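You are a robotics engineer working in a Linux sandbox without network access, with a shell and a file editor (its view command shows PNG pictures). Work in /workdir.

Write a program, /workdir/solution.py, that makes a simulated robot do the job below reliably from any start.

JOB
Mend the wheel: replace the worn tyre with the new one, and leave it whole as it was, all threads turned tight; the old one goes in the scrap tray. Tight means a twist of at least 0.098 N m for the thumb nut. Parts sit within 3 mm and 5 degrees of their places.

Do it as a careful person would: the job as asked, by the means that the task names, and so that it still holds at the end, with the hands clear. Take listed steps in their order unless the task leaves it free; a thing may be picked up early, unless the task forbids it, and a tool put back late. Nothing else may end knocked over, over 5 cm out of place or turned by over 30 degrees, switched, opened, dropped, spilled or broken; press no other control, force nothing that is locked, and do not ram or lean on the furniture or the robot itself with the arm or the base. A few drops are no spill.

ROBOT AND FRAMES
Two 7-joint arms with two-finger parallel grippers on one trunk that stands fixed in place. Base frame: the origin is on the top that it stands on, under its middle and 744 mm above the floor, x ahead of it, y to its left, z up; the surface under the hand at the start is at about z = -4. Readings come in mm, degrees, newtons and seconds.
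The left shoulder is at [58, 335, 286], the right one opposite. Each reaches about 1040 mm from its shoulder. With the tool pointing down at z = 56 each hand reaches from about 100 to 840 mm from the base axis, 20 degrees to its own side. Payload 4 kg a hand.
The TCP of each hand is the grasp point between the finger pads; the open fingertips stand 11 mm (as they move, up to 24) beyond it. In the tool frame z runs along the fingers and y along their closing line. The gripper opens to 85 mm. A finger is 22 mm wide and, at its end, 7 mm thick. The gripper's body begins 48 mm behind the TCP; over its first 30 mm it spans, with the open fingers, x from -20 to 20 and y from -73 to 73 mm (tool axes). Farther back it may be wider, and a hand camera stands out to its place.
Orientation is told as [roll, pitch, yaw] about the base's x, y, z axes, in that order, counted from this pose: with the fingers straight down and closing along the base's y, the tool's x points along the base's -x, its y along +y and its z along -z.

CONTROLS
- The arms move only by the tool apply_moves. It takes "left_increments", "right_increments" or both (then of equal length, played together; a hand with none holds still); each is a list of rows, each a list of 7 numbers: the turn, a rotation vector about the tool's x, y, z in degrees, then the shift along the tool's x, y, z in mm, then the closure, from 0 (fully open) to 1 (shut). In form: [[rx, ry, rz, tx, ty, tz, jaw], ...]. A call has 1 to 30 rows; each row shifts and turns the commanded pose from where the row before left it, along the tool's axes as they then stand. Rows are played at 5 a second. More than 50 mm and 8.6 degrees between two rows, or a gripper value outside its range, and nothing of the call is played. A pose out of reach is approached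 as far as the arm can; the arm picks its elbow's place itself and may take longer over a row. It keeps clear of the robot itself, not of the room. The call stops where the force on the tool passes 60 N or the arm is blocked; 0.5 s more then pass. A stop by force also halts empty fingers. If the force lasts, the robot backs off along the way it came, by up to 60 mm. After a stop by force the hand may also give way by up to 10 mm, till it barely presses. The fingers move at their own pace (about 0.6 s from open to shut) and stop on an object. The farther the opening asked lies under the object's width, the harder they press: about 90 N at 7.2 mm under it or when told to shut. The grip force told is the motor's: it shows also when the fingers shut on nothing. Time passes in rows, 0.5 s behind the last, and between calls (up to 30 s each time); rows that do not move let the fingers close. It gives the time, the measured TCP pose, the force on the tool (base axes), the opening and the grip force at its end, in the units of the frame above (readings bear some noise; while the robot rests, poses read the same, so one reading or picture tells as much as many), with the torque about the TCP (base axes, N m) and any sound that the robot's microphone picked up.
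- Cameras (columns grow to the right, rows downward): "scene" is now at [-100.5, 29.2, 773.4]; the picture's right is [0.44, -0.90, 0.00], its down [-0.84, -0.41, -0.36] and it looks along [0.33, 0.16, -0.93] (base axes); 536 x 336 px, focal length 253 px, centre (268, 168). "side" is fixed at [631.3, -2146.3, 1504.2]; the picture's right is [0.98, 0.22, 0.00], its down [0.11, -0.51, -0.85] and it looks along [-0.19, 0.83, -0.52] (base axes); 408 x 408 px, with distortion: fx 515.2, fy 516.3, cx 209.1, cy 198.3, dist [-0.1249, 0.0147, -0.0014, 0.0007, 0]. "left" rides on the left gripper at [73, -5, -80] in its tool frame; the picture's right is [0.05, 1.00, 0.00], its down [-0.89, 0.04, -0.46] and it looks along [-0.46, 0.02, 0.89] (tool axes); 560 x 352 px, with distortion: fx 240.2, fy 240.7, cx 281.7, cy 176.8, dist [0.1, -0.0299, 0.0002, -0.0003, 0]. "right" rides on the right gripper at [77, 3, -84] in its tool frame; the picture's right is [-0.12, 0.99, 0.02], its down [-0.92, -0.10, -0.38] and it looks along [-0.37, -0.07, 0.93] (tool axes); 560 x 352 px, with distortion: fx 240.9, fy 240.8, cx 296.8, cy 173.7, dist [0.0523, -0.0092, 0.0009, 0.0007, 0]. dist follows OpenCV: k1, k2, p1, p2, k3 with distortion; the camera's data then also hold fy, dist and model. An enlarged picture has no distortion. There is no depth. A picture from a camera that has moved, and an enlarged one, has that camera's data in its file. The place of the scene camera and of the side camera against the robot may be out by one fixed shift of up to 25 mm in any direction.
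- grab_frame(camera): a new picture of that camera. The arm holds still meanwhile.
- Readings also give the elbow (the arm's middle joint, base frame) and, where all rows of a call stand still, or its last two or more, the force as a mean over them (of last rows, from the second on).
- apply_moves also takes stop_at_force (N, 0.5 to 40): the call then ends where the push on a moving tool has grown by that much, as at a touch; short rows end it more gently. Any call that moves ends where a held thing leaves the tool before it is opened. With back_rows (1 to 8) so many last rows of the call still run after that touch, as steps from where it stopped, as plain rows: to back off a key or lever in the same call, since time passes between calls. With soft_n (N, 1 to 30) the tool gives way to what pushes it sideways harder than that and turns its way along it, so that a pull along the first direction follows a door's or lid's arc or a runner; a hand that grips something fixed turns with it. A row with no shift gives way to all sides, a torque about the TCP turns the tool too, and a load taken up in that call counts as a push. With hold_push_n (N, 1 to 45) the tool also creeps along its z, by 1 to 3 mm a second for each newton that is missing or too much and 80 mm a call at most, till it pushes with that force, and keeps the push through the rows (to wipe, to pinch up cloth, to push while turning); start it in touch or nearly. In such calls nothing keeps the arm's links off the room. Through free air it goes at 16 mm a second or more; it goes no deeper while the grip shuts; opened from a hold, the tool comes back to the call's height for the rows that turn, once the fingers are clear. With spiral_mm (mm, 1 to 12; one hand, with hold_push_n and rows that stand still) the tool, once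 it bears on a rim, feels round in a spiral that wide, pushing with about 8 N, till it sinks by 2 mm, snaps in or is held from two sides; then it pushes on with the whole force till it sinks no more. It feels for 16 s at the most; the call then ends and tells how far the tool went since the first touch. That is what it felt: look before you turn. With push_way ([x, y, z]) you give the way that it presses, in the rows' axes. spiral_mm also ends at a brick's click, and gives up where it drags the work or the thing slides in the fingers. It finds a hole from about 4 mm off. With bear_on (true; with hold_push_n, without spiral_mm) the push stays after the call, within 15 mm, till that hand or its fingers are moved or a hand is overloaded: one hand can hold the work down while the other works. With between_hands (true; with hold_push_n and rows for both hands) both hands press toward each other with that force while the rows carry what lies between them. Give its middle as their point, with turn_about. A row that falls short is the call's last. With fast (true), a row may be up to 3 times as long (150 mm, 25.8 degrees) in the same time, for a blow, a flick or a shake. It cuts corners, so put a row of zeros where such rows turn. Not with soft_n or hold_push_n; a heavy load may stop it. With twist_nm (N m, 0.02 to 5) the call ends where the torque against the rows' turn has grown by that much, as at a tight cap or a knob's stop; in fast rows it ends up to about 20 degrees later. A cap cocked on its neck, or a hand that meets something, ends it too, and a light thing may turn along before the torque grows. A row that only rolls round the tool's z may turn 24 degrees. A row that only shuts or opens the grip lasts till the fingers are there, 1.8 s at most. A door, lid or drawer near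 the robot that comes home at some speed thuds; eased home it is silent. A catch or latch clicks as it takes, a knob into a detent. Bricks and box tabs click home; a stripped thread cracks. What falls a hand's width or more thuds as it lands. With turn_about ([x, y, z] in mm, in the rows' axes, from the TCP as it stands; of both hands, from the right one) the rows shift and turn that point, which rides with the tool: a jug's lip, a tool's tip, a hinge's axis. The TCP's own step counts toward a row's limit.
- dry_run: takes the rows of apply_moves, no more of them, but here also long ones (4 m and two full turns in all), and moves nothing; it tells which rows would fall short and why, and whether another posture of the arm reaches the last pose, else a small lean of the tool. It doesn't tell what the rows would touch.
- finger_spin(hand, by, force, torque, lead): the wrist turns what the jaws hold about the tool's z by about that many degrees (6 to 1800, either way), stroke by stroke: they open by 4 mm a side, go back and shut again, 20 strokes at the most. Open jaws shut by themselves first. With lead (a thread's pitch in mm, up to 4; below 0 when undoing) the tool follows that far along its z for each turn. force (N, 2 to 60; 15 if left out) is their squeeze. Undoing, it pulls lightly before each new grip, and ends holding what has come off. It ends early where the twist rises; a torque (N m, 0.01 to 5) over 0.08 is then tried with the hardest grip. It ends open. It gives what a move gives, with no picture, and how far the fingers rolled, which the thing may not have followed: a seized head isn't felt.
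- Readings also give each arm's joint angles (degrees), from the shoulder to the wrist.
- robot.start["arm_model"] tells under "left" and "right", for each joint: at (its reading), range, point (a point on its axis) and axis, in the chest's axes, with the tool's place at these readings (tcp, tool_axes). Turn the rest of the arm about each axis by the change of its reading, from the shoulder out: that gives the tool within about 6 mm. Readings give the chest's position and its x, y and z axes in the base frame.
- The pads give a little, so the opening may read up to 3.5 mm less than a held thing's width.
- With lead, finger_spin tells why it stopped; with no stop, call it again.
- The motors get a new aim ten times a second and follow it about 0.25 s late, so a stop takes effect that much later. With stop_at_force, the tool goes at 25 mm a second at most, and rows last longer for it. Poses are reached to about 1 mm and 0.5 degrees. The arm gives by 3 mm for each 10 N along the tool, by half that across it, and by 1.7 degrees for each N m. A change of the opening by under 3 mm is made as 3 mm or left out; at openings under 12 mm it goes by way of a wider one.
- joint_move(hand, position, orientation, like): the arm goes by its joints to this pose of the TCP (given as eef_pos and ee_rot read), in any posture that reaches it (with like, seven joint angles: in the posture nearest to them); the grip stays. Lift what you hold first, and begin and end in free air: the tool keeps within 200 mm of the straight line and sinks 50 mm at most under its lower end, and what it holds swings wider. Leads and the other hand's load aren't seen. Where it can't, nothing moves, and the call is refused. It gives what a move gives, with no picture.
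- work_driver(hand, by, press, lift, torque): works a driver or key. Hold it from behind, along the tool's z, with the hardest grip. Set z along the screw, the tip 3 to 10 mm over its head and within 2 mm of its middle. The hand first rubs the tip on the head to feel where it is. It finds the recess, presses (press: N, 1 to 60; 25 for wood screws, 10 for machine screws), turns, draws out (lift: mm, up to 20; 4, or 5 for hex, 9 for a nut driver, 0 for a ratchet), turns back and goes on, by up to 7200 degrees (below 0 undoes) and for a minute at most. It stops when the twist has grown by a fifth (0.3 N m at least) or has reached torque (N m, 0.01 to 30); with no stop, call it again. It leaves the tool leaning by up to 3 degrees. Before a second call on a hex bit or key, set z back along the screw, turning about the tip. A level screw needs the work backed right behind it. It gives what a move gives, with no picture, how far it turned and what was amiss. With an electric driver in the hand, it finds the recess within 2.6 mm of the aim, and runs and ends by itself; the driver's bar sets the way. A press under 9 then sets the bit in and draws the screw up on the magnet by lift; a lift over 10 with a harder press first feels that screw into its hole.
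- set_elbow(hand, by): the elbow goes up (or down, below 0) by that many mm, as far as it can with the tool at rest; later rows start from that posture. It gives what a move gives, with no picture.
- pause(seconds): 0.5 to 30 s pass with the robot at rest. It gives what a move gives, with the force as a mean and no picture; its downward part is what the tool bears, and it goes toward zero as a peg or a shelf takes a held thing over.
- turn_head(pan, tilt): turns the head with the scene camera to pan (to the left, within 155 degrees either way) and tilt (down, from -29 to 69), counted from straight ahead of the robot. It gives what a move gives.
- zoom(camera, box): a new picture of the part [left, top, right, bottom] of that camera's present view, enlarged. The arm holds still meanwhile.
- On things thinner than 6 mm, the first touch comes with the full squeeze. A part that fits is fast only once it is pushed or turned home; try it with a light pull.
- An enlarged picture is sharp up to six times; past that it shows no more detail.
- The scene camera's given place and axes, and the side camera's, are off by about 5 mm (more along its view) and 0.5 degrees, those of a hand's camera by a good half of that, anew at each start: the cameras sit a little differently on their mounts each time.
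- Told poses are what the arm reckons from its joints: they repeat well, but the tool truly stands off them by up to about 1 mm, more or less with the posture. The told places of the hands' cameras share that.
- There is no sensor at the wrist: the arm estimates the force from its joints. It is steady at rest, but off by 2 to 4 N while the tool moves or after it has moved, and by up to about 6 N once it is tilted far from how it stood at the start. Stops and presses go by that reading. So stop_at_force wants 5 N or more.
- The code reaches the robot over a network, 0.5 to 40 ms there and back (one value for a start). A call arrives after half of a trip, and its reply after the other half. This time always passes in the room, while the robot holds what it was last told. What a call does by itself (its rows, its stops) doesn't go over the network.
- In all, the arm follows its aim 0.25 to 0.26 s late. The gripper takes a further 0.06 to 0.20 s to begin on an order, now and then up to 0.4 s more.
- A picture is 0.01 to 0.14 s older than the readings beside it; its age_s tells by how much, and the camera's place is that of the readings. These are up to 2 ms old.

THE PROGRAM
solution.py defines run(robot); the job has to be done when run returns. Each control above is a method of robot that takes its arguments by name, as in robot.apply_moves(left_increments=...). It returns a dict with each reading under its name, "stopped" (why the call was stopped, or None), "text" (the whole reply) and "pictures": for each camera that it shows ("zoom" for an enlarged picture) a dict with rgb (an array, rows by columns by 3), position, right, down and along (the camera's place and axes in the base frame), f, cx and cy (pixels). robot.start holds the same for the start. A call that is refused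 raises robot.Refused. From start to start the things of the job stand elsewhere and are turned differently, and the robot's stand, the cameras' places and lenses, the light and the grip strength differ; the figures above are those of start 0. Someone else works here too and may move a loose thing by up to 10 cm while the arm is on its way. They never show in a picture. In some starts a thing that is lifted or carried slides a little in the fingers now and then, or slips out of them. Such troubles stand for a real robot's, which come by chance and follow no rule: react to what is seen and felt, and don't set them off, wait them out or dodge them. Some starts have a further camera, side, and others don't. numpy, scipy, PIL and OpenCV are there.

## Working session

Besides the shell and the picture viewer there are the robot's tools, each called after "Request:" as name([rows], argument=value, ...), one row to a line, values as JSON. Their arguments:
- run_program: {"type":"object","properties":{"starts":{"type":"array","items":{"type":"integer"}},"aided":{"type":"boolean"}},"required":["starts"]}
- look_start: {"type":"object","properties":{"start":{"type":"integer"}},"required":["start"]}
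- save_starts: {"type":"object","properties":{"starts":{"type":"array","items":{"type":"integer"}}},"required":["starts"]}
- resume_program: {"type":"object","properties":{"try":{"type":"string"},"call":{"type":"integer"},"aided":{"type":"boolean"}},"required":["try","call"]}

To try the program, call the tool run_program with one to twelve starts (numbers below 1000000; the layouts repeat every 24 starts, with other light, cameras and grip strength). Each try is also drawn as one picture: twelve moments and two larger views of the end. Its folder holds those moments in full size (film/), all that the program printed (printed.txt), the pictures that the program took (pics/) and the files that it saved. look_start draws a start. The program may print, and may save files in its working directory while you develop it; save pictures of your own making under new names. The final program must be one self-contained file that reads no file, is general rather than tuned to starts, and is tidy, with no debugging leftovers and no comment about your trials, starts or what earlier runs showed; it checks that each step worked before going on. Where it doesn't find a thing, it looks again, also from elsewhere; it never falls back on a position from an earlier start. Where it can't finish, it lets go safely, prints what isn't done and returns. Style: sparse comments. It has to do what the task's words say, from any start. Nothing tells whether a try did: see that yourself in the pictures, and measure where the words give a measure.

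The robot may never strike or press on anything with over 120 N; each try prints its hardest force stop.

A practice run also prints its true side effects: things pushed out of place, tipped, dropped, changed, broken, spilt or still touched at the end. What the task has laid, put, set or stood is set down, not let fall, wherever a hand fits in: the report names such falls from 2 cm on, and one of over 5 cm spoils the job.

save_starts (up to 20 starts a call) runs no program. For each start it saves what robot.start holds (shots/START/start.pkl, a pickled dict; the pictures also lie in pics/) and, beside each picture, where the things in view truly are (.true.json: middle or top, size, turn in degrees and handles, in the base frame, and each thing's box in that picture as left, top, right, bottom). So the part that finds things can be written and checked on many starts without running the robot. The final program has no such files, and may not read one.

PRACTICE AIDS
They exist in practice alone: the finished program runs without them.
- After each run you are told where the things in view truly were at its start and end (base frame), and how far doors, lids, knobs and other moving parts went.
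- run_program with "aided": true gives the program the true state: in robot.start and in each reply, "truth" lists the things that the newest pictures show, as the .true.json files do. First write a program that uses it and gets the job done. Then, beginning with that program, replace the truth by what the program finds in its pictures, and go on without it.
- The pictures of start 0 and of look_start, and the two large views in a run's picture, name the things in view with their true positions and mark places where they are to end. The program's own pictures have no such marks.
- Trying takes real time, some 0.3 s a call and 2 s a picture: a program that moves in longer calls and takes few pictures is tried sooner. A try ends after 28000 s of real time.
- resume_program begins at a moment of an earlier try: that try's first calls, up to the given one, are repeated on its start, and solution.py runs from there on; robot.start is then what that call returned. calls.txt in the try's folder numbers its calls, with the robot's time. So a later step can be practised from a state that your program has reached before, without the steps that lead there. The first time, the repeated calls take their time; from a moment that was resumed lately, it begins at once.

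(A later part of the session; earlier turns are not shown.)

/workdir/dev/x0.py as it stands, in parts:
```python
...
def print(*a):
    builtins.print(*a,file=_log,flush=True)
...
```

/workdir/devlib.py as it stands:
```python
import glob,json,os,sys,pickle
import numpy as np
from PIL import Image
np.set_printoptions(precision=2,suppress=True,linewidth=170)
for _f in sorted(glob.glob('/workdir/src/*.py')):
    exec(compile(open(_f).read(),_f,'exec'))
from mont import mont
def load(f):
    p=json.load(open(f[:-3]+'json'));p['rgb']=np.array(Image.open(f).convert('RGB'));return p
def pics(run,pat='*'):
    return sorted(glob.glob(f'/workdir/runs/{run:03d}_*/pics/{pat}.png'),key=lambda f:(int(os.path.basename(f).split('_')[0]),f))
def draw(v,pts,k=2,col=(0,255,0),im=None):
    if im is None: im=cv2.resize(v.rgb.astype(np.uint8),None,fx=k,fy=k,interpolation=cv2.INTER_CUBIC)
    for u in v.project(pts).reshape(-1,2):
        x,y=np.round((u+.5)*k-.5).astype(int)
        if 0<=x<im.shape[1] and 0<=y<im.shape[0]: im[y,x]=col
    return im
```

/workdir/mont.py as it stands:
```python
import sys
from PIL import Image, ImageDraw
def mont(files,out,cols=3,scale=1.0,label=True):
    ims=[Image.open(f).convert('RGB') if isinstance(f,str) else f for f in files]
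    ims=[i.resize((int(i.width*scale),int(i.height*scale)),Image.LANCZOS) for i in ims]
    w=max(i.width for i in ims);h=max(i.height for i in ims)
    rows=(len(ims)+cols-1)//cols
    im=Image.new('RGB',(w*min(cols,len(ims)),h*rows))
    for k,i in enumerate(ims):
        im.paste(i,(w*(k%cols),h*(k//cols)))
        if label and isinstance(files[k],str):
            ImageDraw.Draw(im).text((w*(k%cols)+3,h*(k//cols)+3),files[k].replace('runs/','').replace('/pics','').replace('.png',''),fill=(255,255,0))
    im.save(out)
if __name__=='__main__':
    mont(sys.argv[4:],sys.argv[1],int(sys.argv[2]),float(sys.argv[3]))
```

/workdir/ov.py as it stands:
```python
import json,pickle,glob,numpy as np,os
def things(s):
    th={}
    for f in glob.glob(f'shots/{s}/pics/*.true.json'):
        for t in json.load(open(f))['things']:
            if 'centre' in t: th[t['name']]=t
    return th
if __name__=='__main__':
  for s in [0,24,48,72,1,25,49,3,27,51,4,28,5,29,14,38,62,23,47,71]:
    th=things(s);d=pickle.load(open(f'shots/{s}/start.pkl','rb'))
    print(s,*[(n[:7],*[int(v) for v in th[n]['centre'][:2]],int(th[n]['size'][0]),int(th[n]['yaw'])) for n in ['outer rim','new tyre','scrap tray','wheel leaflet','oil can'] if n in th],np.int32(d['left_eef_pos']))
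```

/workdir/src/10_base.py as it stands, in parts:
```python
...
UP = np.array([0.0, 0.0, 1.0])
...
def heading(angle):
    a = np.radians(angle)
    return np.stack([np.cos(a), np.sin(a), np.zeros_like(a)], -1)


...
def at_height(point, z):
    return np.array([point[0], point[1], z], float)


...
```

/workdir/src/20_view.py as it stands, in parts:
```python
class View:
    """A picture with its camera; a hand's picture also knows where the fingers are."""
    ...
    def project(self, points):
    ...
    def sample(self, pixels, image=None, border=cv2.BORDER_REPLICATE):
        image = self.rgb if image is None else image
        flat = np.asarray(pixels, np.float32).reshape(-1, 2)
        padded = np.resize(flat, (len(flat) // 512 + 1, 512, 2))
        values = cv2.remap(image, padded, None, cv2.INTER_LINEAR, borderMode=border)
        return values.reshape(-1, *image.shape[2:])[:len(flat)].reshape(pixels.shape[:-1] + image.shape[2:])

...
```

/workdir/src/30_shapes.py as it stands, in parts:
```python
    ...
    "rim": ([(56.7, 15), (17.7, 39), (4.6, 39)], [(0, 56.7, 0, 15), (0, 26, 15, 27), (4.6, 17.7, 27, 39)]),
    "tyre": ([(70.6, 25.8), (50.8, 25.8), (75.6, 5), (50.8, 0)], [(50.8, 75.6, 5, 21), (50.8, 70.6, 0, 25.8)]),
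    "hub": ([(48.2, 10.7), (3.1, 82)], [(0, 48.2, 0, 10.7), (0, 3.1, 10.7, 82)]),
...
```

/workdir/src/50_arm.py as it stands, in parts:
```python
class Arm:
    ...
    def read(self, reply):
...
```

View /workdir/m.png

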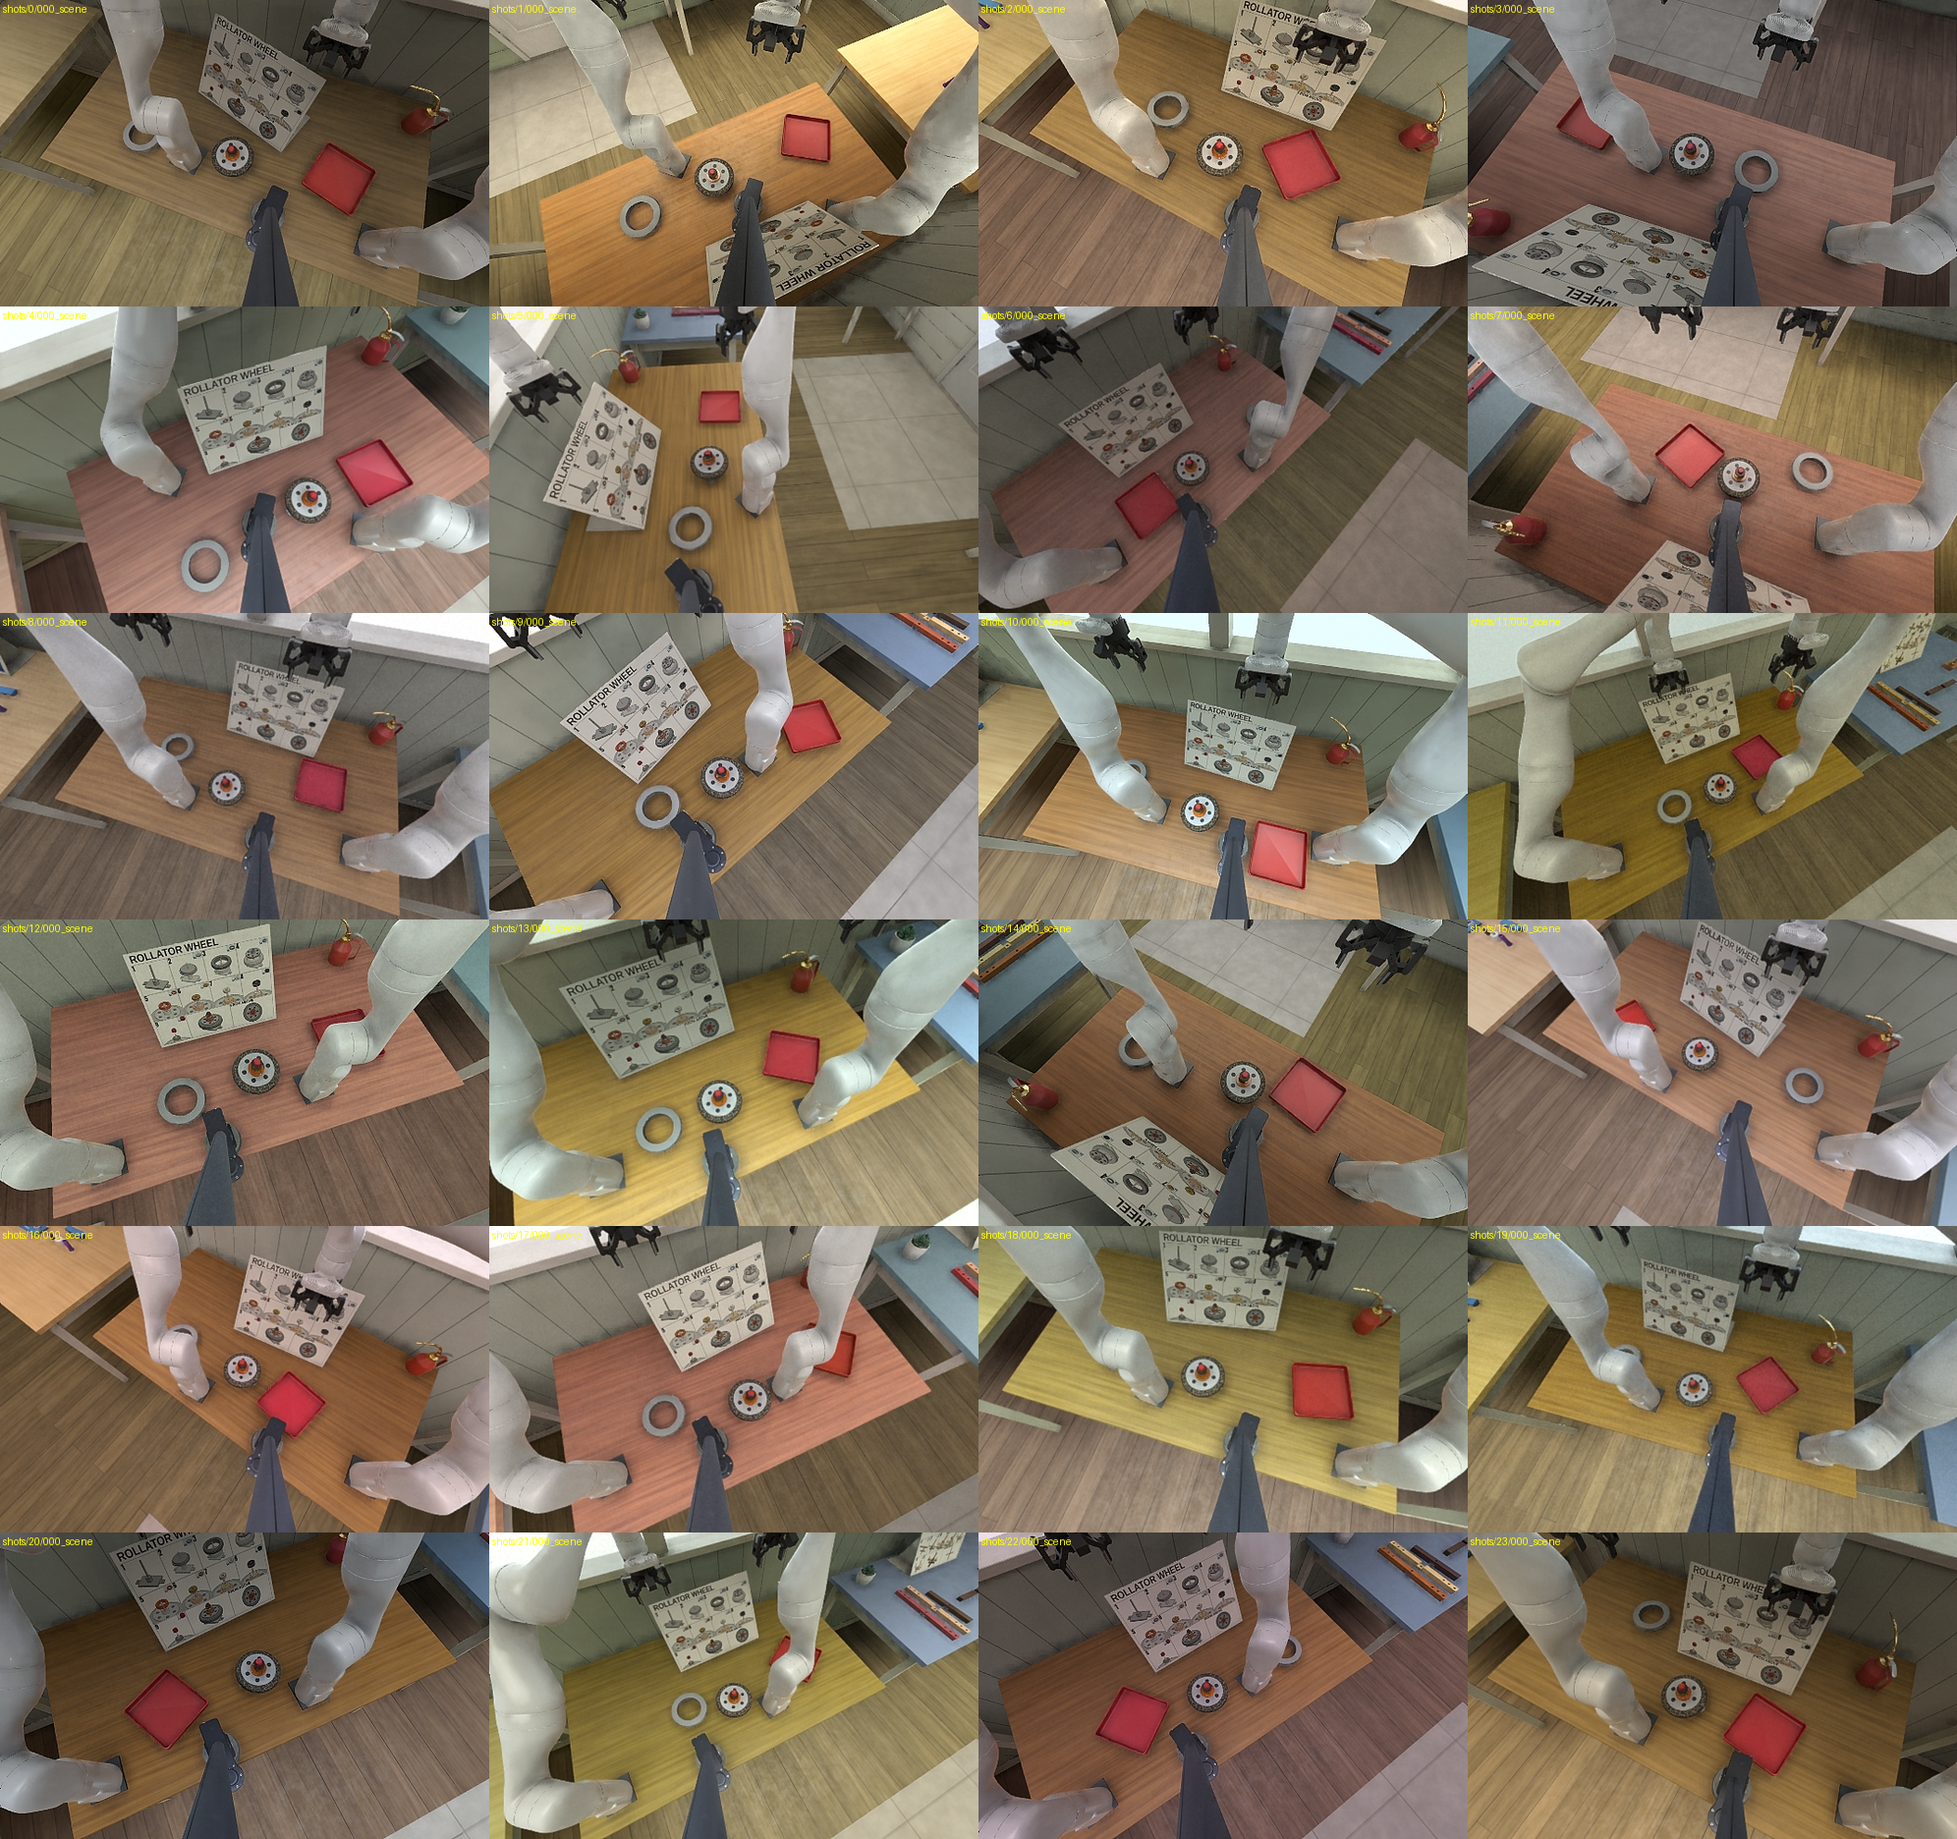

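```bash
cd /workdir && rm m.png; sed -i "s/for f in ('011_zoom'.*/for f in [os.path.basename(g)[:-4] for g in sorted(glob.glob(f'runs\/{run}\/pics\/*zoom.png'))]:/; s/3,.9)/3,.8)/" t2.py && python3 t2.py | tail -4
```

```text
[ 146.81 -109.79   -4.39] 1.0
[ 148.84 -106.16   -3.86] 0.975609756097561
[ 142.8  -110.32   -3.39] 1.0
(50.5,25.8:0.56) (73.8,25.0:0.49) (51.2,27.8:0.24) (50.5,2.2:0.22) (76.0,20.5:0.14) (76.2,9.8:0.14) (78.8,19.2:0.12) (76.2,17.0:0.10)
```

View /workdir/m.png

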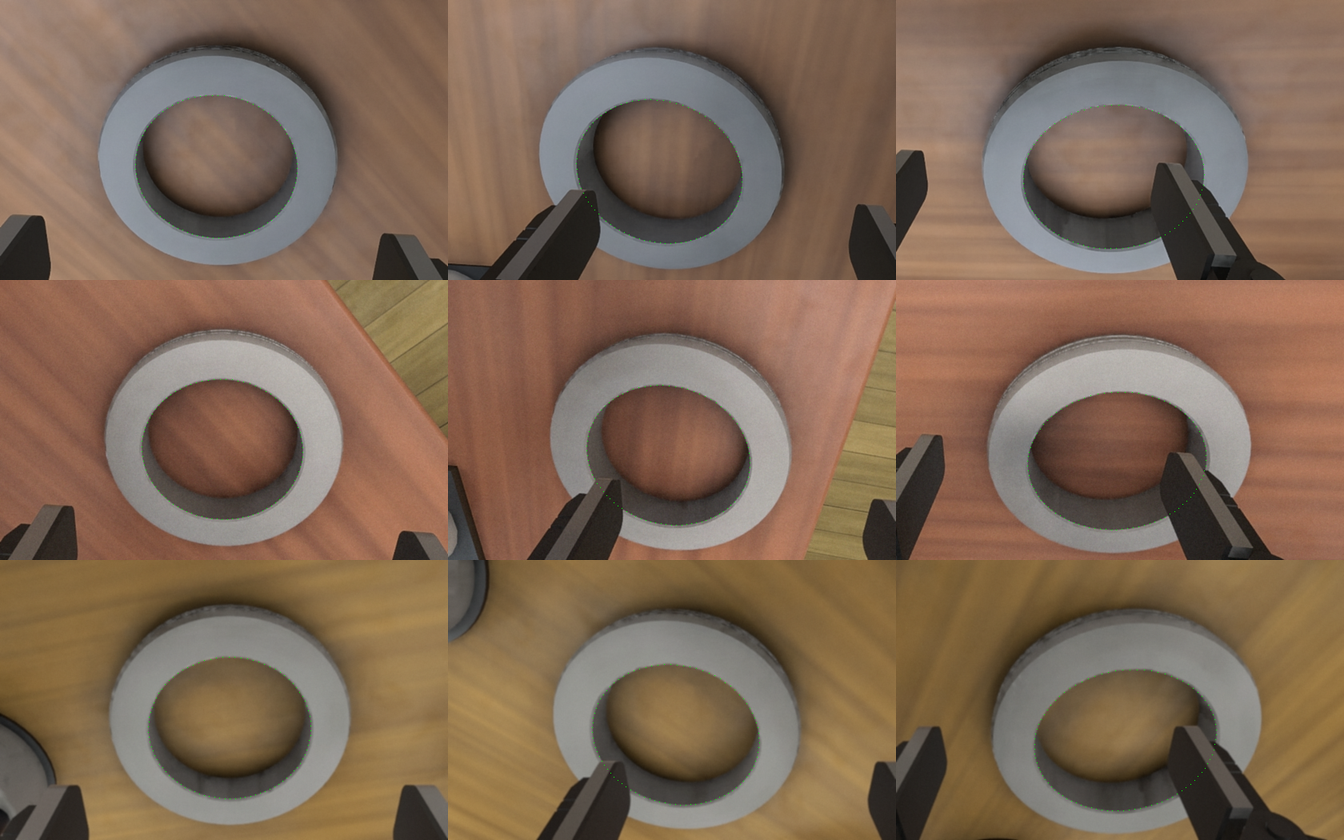

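```bash
cd /workdir && python3 - <<'E'
import re
s=open('src/30_shapes.py').read()
s=s.replace('''"tyre": ([(70.6, 25.8), (50.8, 25.8), (75.6, 5), (50.8, 0)], [(50.8, 75.6, 5, 21), (50.8, 70.6, 0, 25.8)]),''','''"tyre": ([(73.6, 25.5), (50.4, 25.8)], [(50.4, 75.8, 5, 21), (50.4, 73.6, 0, 25.8)]),''')
open('src/30_shapes.py','w').write(s)
E
python3 mont.py m.png 5 0.62 runs/005_start2/pics/0{04_right,10_zoom,19_zoom,27_zoom,33_zoom}.png runs/007_start2/pics/*.png
```

```text
(no output)
```

View /workdir/m.png

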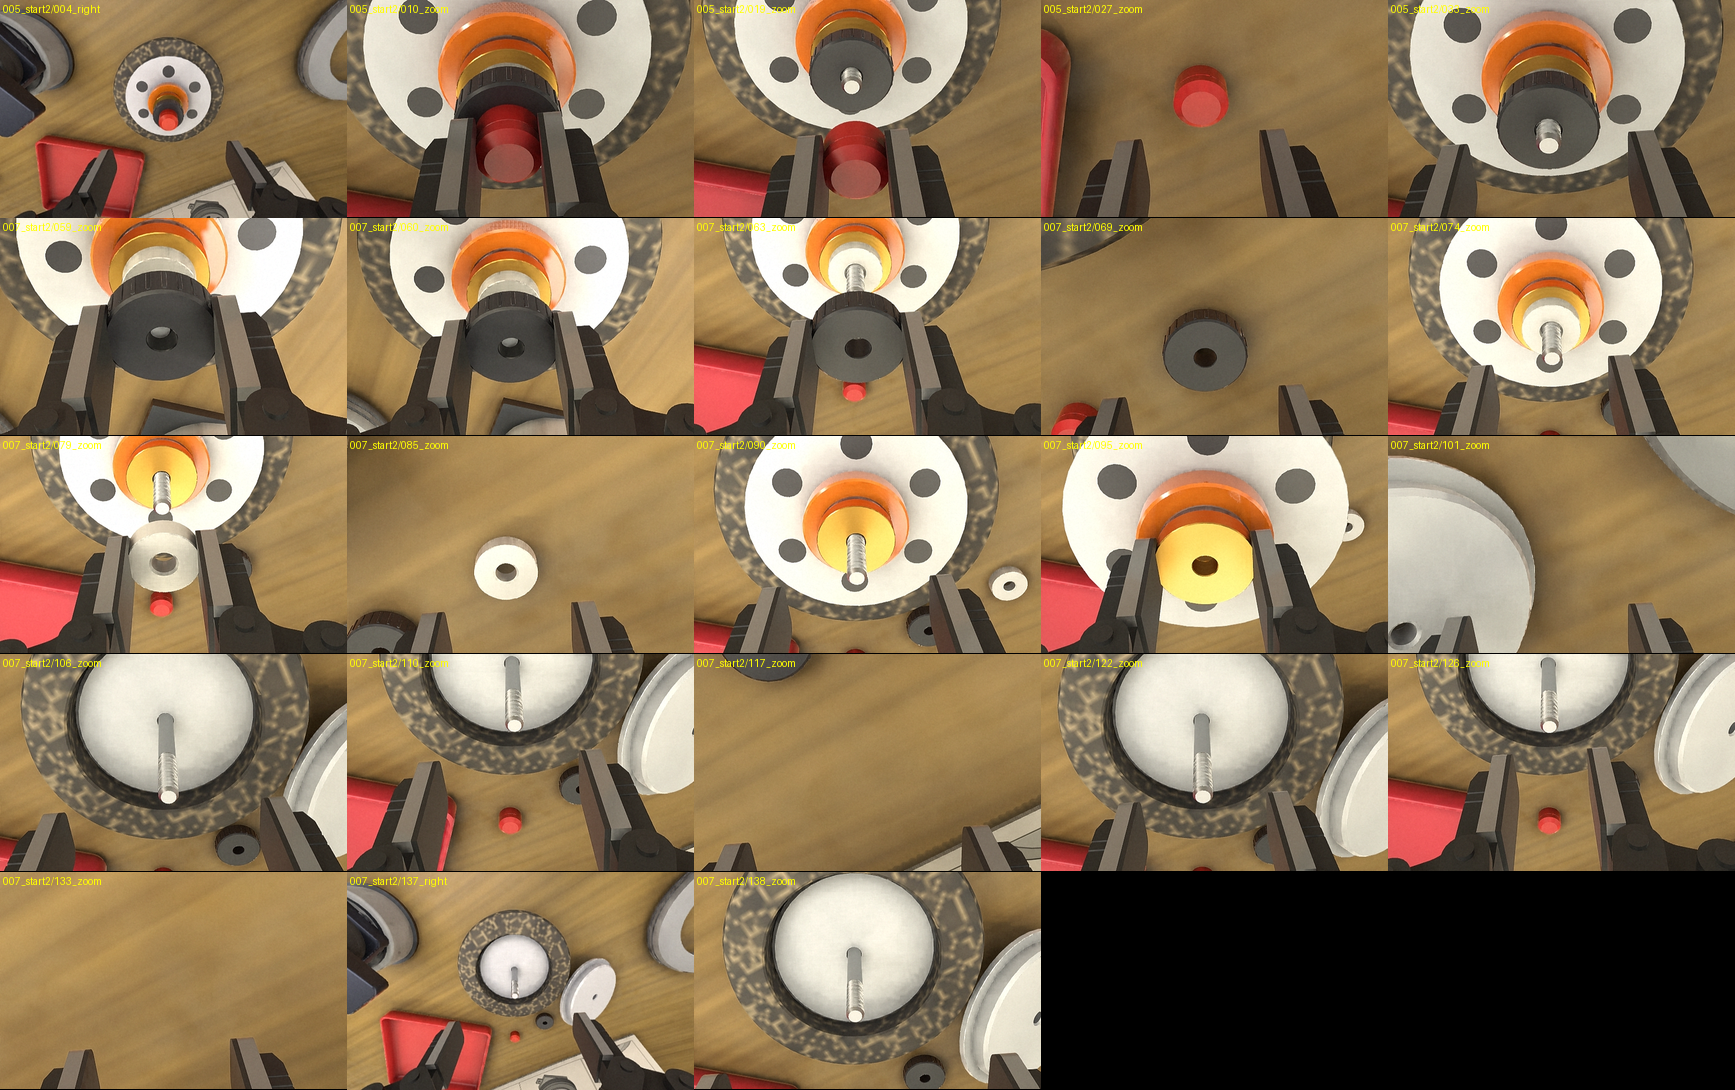

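```bash
cd /workdir && cat >> devlib.py <<'E'
SHOTS=sorted(int(os.path.basename(d)) for d in glob.glob('/workdir/shots/*'))
from ov import things
def start(s): return pickle.load(open(f'/workdir/shots/{s}/start.pkl','rb'))
def log(*a):
    with np.printoptions(precision=1, suppress=True, linewidth=200):
        if VERBOSE: print(*[round(float(x), 2) if isinstance(x, (float, np.floating)) else x for x in a])
def log_reply(a): pass
VERBOSE=False
E
cat > t3.py <<'E'
from devlib import *
for s in SHOTS[:34]:
    st=start(s);th=things(s);v=View(st['pictures']['scene']);L=np.log(cv2.GaussianBlur(v.rgb,(0,0),.7)+12)
    w=np.array(th['outer rim']['centre']);k=th['outer rim']['size'][0]/113.4;a=heading(np.arange(0,360,5.))
    def med(P): return np.median(v.sample(v.project(P),L),0)
    wood=med(at_height(w,-4)+130*a)
    f=lambda d:f'({d[1]:.2f} w{d[0]-d[2]:.2f} r{d[0]-d[1]:.2f})'
    o=[s,'wood',f(wood),'rim',f(med(w+50*k*a)-wood),'worn',f(med(w+66*k*a-4*UP)-wood)]
    if 'new tyre' in th:o+=['tyre',f(med(np.array(th['new tyre']['centre'])+12*UP+62*k*a)-wood)]
    if 'scrap tray' in th:o+=['tray',f(med(np.array(th['scrap tray']['centre'])+62*k*a)-wood)]
    print(*o)
E
python3 t3.py
```

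```text
0 wood (4.58 w0.50 r0.17) rim (0.45 w-0.45 r-0.15) worn (-0.22 w-0.30 r-0.10) tyre (0.40 w-0.46 r-0.16) tray (-0.44 w0.46 r0.72)
1 wood (4.88 w0.74 r0.30) rim (0.34 w-0.63 r-0.27) worn (-0.42 w-0.40 r-0.16) tyre (0.18 w-0.63 r-0.28) tray (-0.32 w0.09 r0.44)
2 wood (4.79 w0.68 r0.23) rim (0.53 w-0.54 r-0.19) worn (-0.11 w-0.36 r-0.12) tyre (0.17 w-0.53 r-0.18) tray (-0.35 w0.19 r0.63)
3 wood (4.57 w0.28 r0.23) rim (0.02 w-0.09 r-0.02) worn (-0.37 w-0.15 r-0.17) tyre (0.16 w-0.30 r-0.25) tray (0.15 w0.02 r0.06)
4 wood (4.83 w0.34 r0.24) rim (0.47 w-0.37 r-0.28) worn (-0.24 w-0.18 r-0.20) tyre (0.27 w-0.37 r-0.27) tray (-0.30 w0.34 r0.56)
5 wood (4.78 w0.70 r0.24) rim (0.25 w-0.61 r-0.17) worn (-0.38 w-0.47 r-0.14) tyre (0.22 w-0.66 r-0.22) tray (-0.34 w0.10 r0.57)
6 wood (4.42 w0.38 r0.29) rim (0.37 w-0.35 r-0.26) worn (-0.24 w-0.17 r-0.18) tyre (0.46 w-0.33 r-0.26)
7 wood (4.76 w0.51 r0.37) rim (0.24 w-0.39 r-0.30) worn (0.02 w-0.22 r-0.21) tyre (0.17 w-0.19 r-0.16) tray (-0.01 w0.18 r0.27)
8 wood (4.70 w0.49 r0.24) rim (0.41 w-0.51 r-0.23) worn (-0.21 w-0.21 r-0.09) tyre (0.17 w-0.47 r-0.21) tray (-0.50 w0.22 r0.69)
9 wood (4.81 w0.66 r0.23) rim (0.39 w-0.70 r-0.24) worn (-0.16 w-0.52 r-0.18) tyre (0.30 w-0.70 r-0.24)
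10 wood (4.86 w0.51 r0.21) rim (0.38 w-0.56 r-0.28) worn (-0.14 w-0.30 r-0.17) tyre (0.34 w-0.55 r-0.27)
11 wood (4.55 w1.09 r0.22) rim (0.05 w-0.75 r-0.03) worn (-0.13 w-0.66 r-0.08) tyre (0.18 w-0.85 r-0.17) tray (-0.52 w-0.20 r0.76)
12 wood (4.73 w0.48 r0.31) rim (-0.12 w-0.21 r-0.16) worn (-0.24 w-0.20 r-0.16) tyre (-0.17 w-0.25 r-0.19) tray (0.56 w-0.46 r-0.35)
13 wood (5.02 w0.72 r0.16) rim (0.27 w-0.75 r-0.22) worn (-0.29 w-0.46 r-0.11) tyre (0.10 w-0.70 r-0.19) tray (-0.70 w0.16 r0.78)
14 wood (4.56 w0.55 r0.34) rim (0.25 w-0.47 r-0.34) worn (-0.12 w-0.19 r-0.15) tyre (0.35 w-0.53 r-0.36) tray (-0.02 w0.13 r0.32)
15 wood (4.81 w0.45 r0.24) rim (0.11 w-0.34 r-0.11) worn (-0.18 w-0.11 r-0.03) tyre (-0.17 w-0.19 r-0.07) tray (0.14 w-0.12 r0.10)
16 wood (4.64 w0.78 r0.38) rim (0.53 w-0.71 r-0.29) worn (-0.11 w-0.53 r-0.22) tyre (0.43 w-0.72 r-0.30) tray (-0.47 w0.20 r0.79)
17 wood (4.76 w0.54 r0.37) rim (0.19 w-0.49 r-0.34) worn (-0.12 w-0.09 r-0.06) tyre (0.13 w-0.38 r-0.26) tray (0.37 w-0.40 r-0.27)
18 wood (4.98 w0.60 r0.11) rim (-0.20 w-0.38 r-0.03) worn (-0.20 w-0.16 r-0.02) tyre (0.26 w-0.55 r-0.13) tray (-0.63 w0.41 r0.78)
19 wood (4.78 w0.83 r0.22) rim (0.21 w-0.82 r-0.23) worn (-0.11 w-0.41 r-0.07) tyre (0.25 w-0.81 r-0.24) tray (-0.50 w-0.05 r0.61)
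20 wood (4.38 w0.75 r0.29) rim (0.63 w-0.81 r-0.32) worn (-0.20 w-0.63 r-0.23) tyre (0.59 w-0.79 r-0.32)
21 wood (4.85 w0.66 r0.11) rim (0.39 w-0.62 r-0.11) worn (-0.25 w-0.42 r-0.04) tyre (0.26 w-0.63 r-0.13) tray (0.40 w-0.57 r-0.09)
22 wood (4.48 w0.62 r0.35) rim (0.48 w-0.60 r-0.28) worn (-0.18 w-0.44 r-0.22) tyre (0.43 w-0.59 r-0.27)
23 wood (4.54 w0.76 r0.26) rim (0.32 w-0.64 r-0.22) worn (-0.19 w-0.43 r-0.12) tyre (-0.18 w-0.61 r-0.21) tray (-0.41 w0.24 r0.76)
24 wood (4.86 w0.56 r0.37) rim (0.41 w-0.41 r-0.26) worn (-0.22 w-0.22 r-0.17) tyre (0.42 w-0.40 r-0.27) tray (-0.57 w0.35 r0.69)
25 wood (4.75 w0.72 r0.37) rim (0.21 w-0.59 r-0.31) worn (-0.42 w-0.31 r-0.12) tyre (0.19 w-0.62 r-0.34) tray (-0.42 w0.08 r0.47)
27 wood (4.85 w0.48 r0.18) rim (0.20 w-0.34 r-0.14) worn (-0.53 w-0.18 r-0.07) tyre (0.04 w-0.36 r-0.15)
28 wood (5.01 w1.07 r0.34) rim (0.31 w-0.89 r-0.26) worn (-0.29 w-0.53 r-0.16) tyre (0.17 w-0.83 r-0.25) tray (-0.33 w0.03 r0.51)
29 wood (5.06 w0.70 r0.29) rim (-0.32 w-0.55 r-0.19) worn (-0.53 w-0.43 r-0.13) tyre (0.00 w-0.67 r-0.28) tray (-0.41 w0.17 r0.50)
31 wood (4.72 w0.54 r0.42) rim (0.17 w-0.35 r-0.26) worn (-0.29 w-0.27 r-0.26) tyre (0.20 w-0.43 r-0.34) tray (-0.07 w0.07 r0.27)
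33 wood (4.53 w0.76 r0.29) rim (0.15 w-0.59 r-0.19) worn (-0.18 w-0.24 r-0.06) tyre (0.24 w-0.58 r-0.21)
34 wood (4.64 w0.62 r0.26) rim (0.18 w-0.54 r-0.25) worn (-0.27 w-0.24 r-0.09) tyre (0.40 w-0.59 r-0.29)
38 wood (4.70 w0.63 r0.35) rim (0.07 w-0.48 r-0.31) worn (-0.43 w-0.32 r-0.24) tyre (0.29 w-0.61 r-0.40) tray (-0.33 w0.27 r0.46)
39 wood (4.93 w0.71 r0.18) rim (-0.24 w-0.45 r0.04) worn (-0.20 w-0.20 r-0.03) tyre (-0.19 w-0.20 r-0.06) tray (0.12 w-0.49 r0.04)
```

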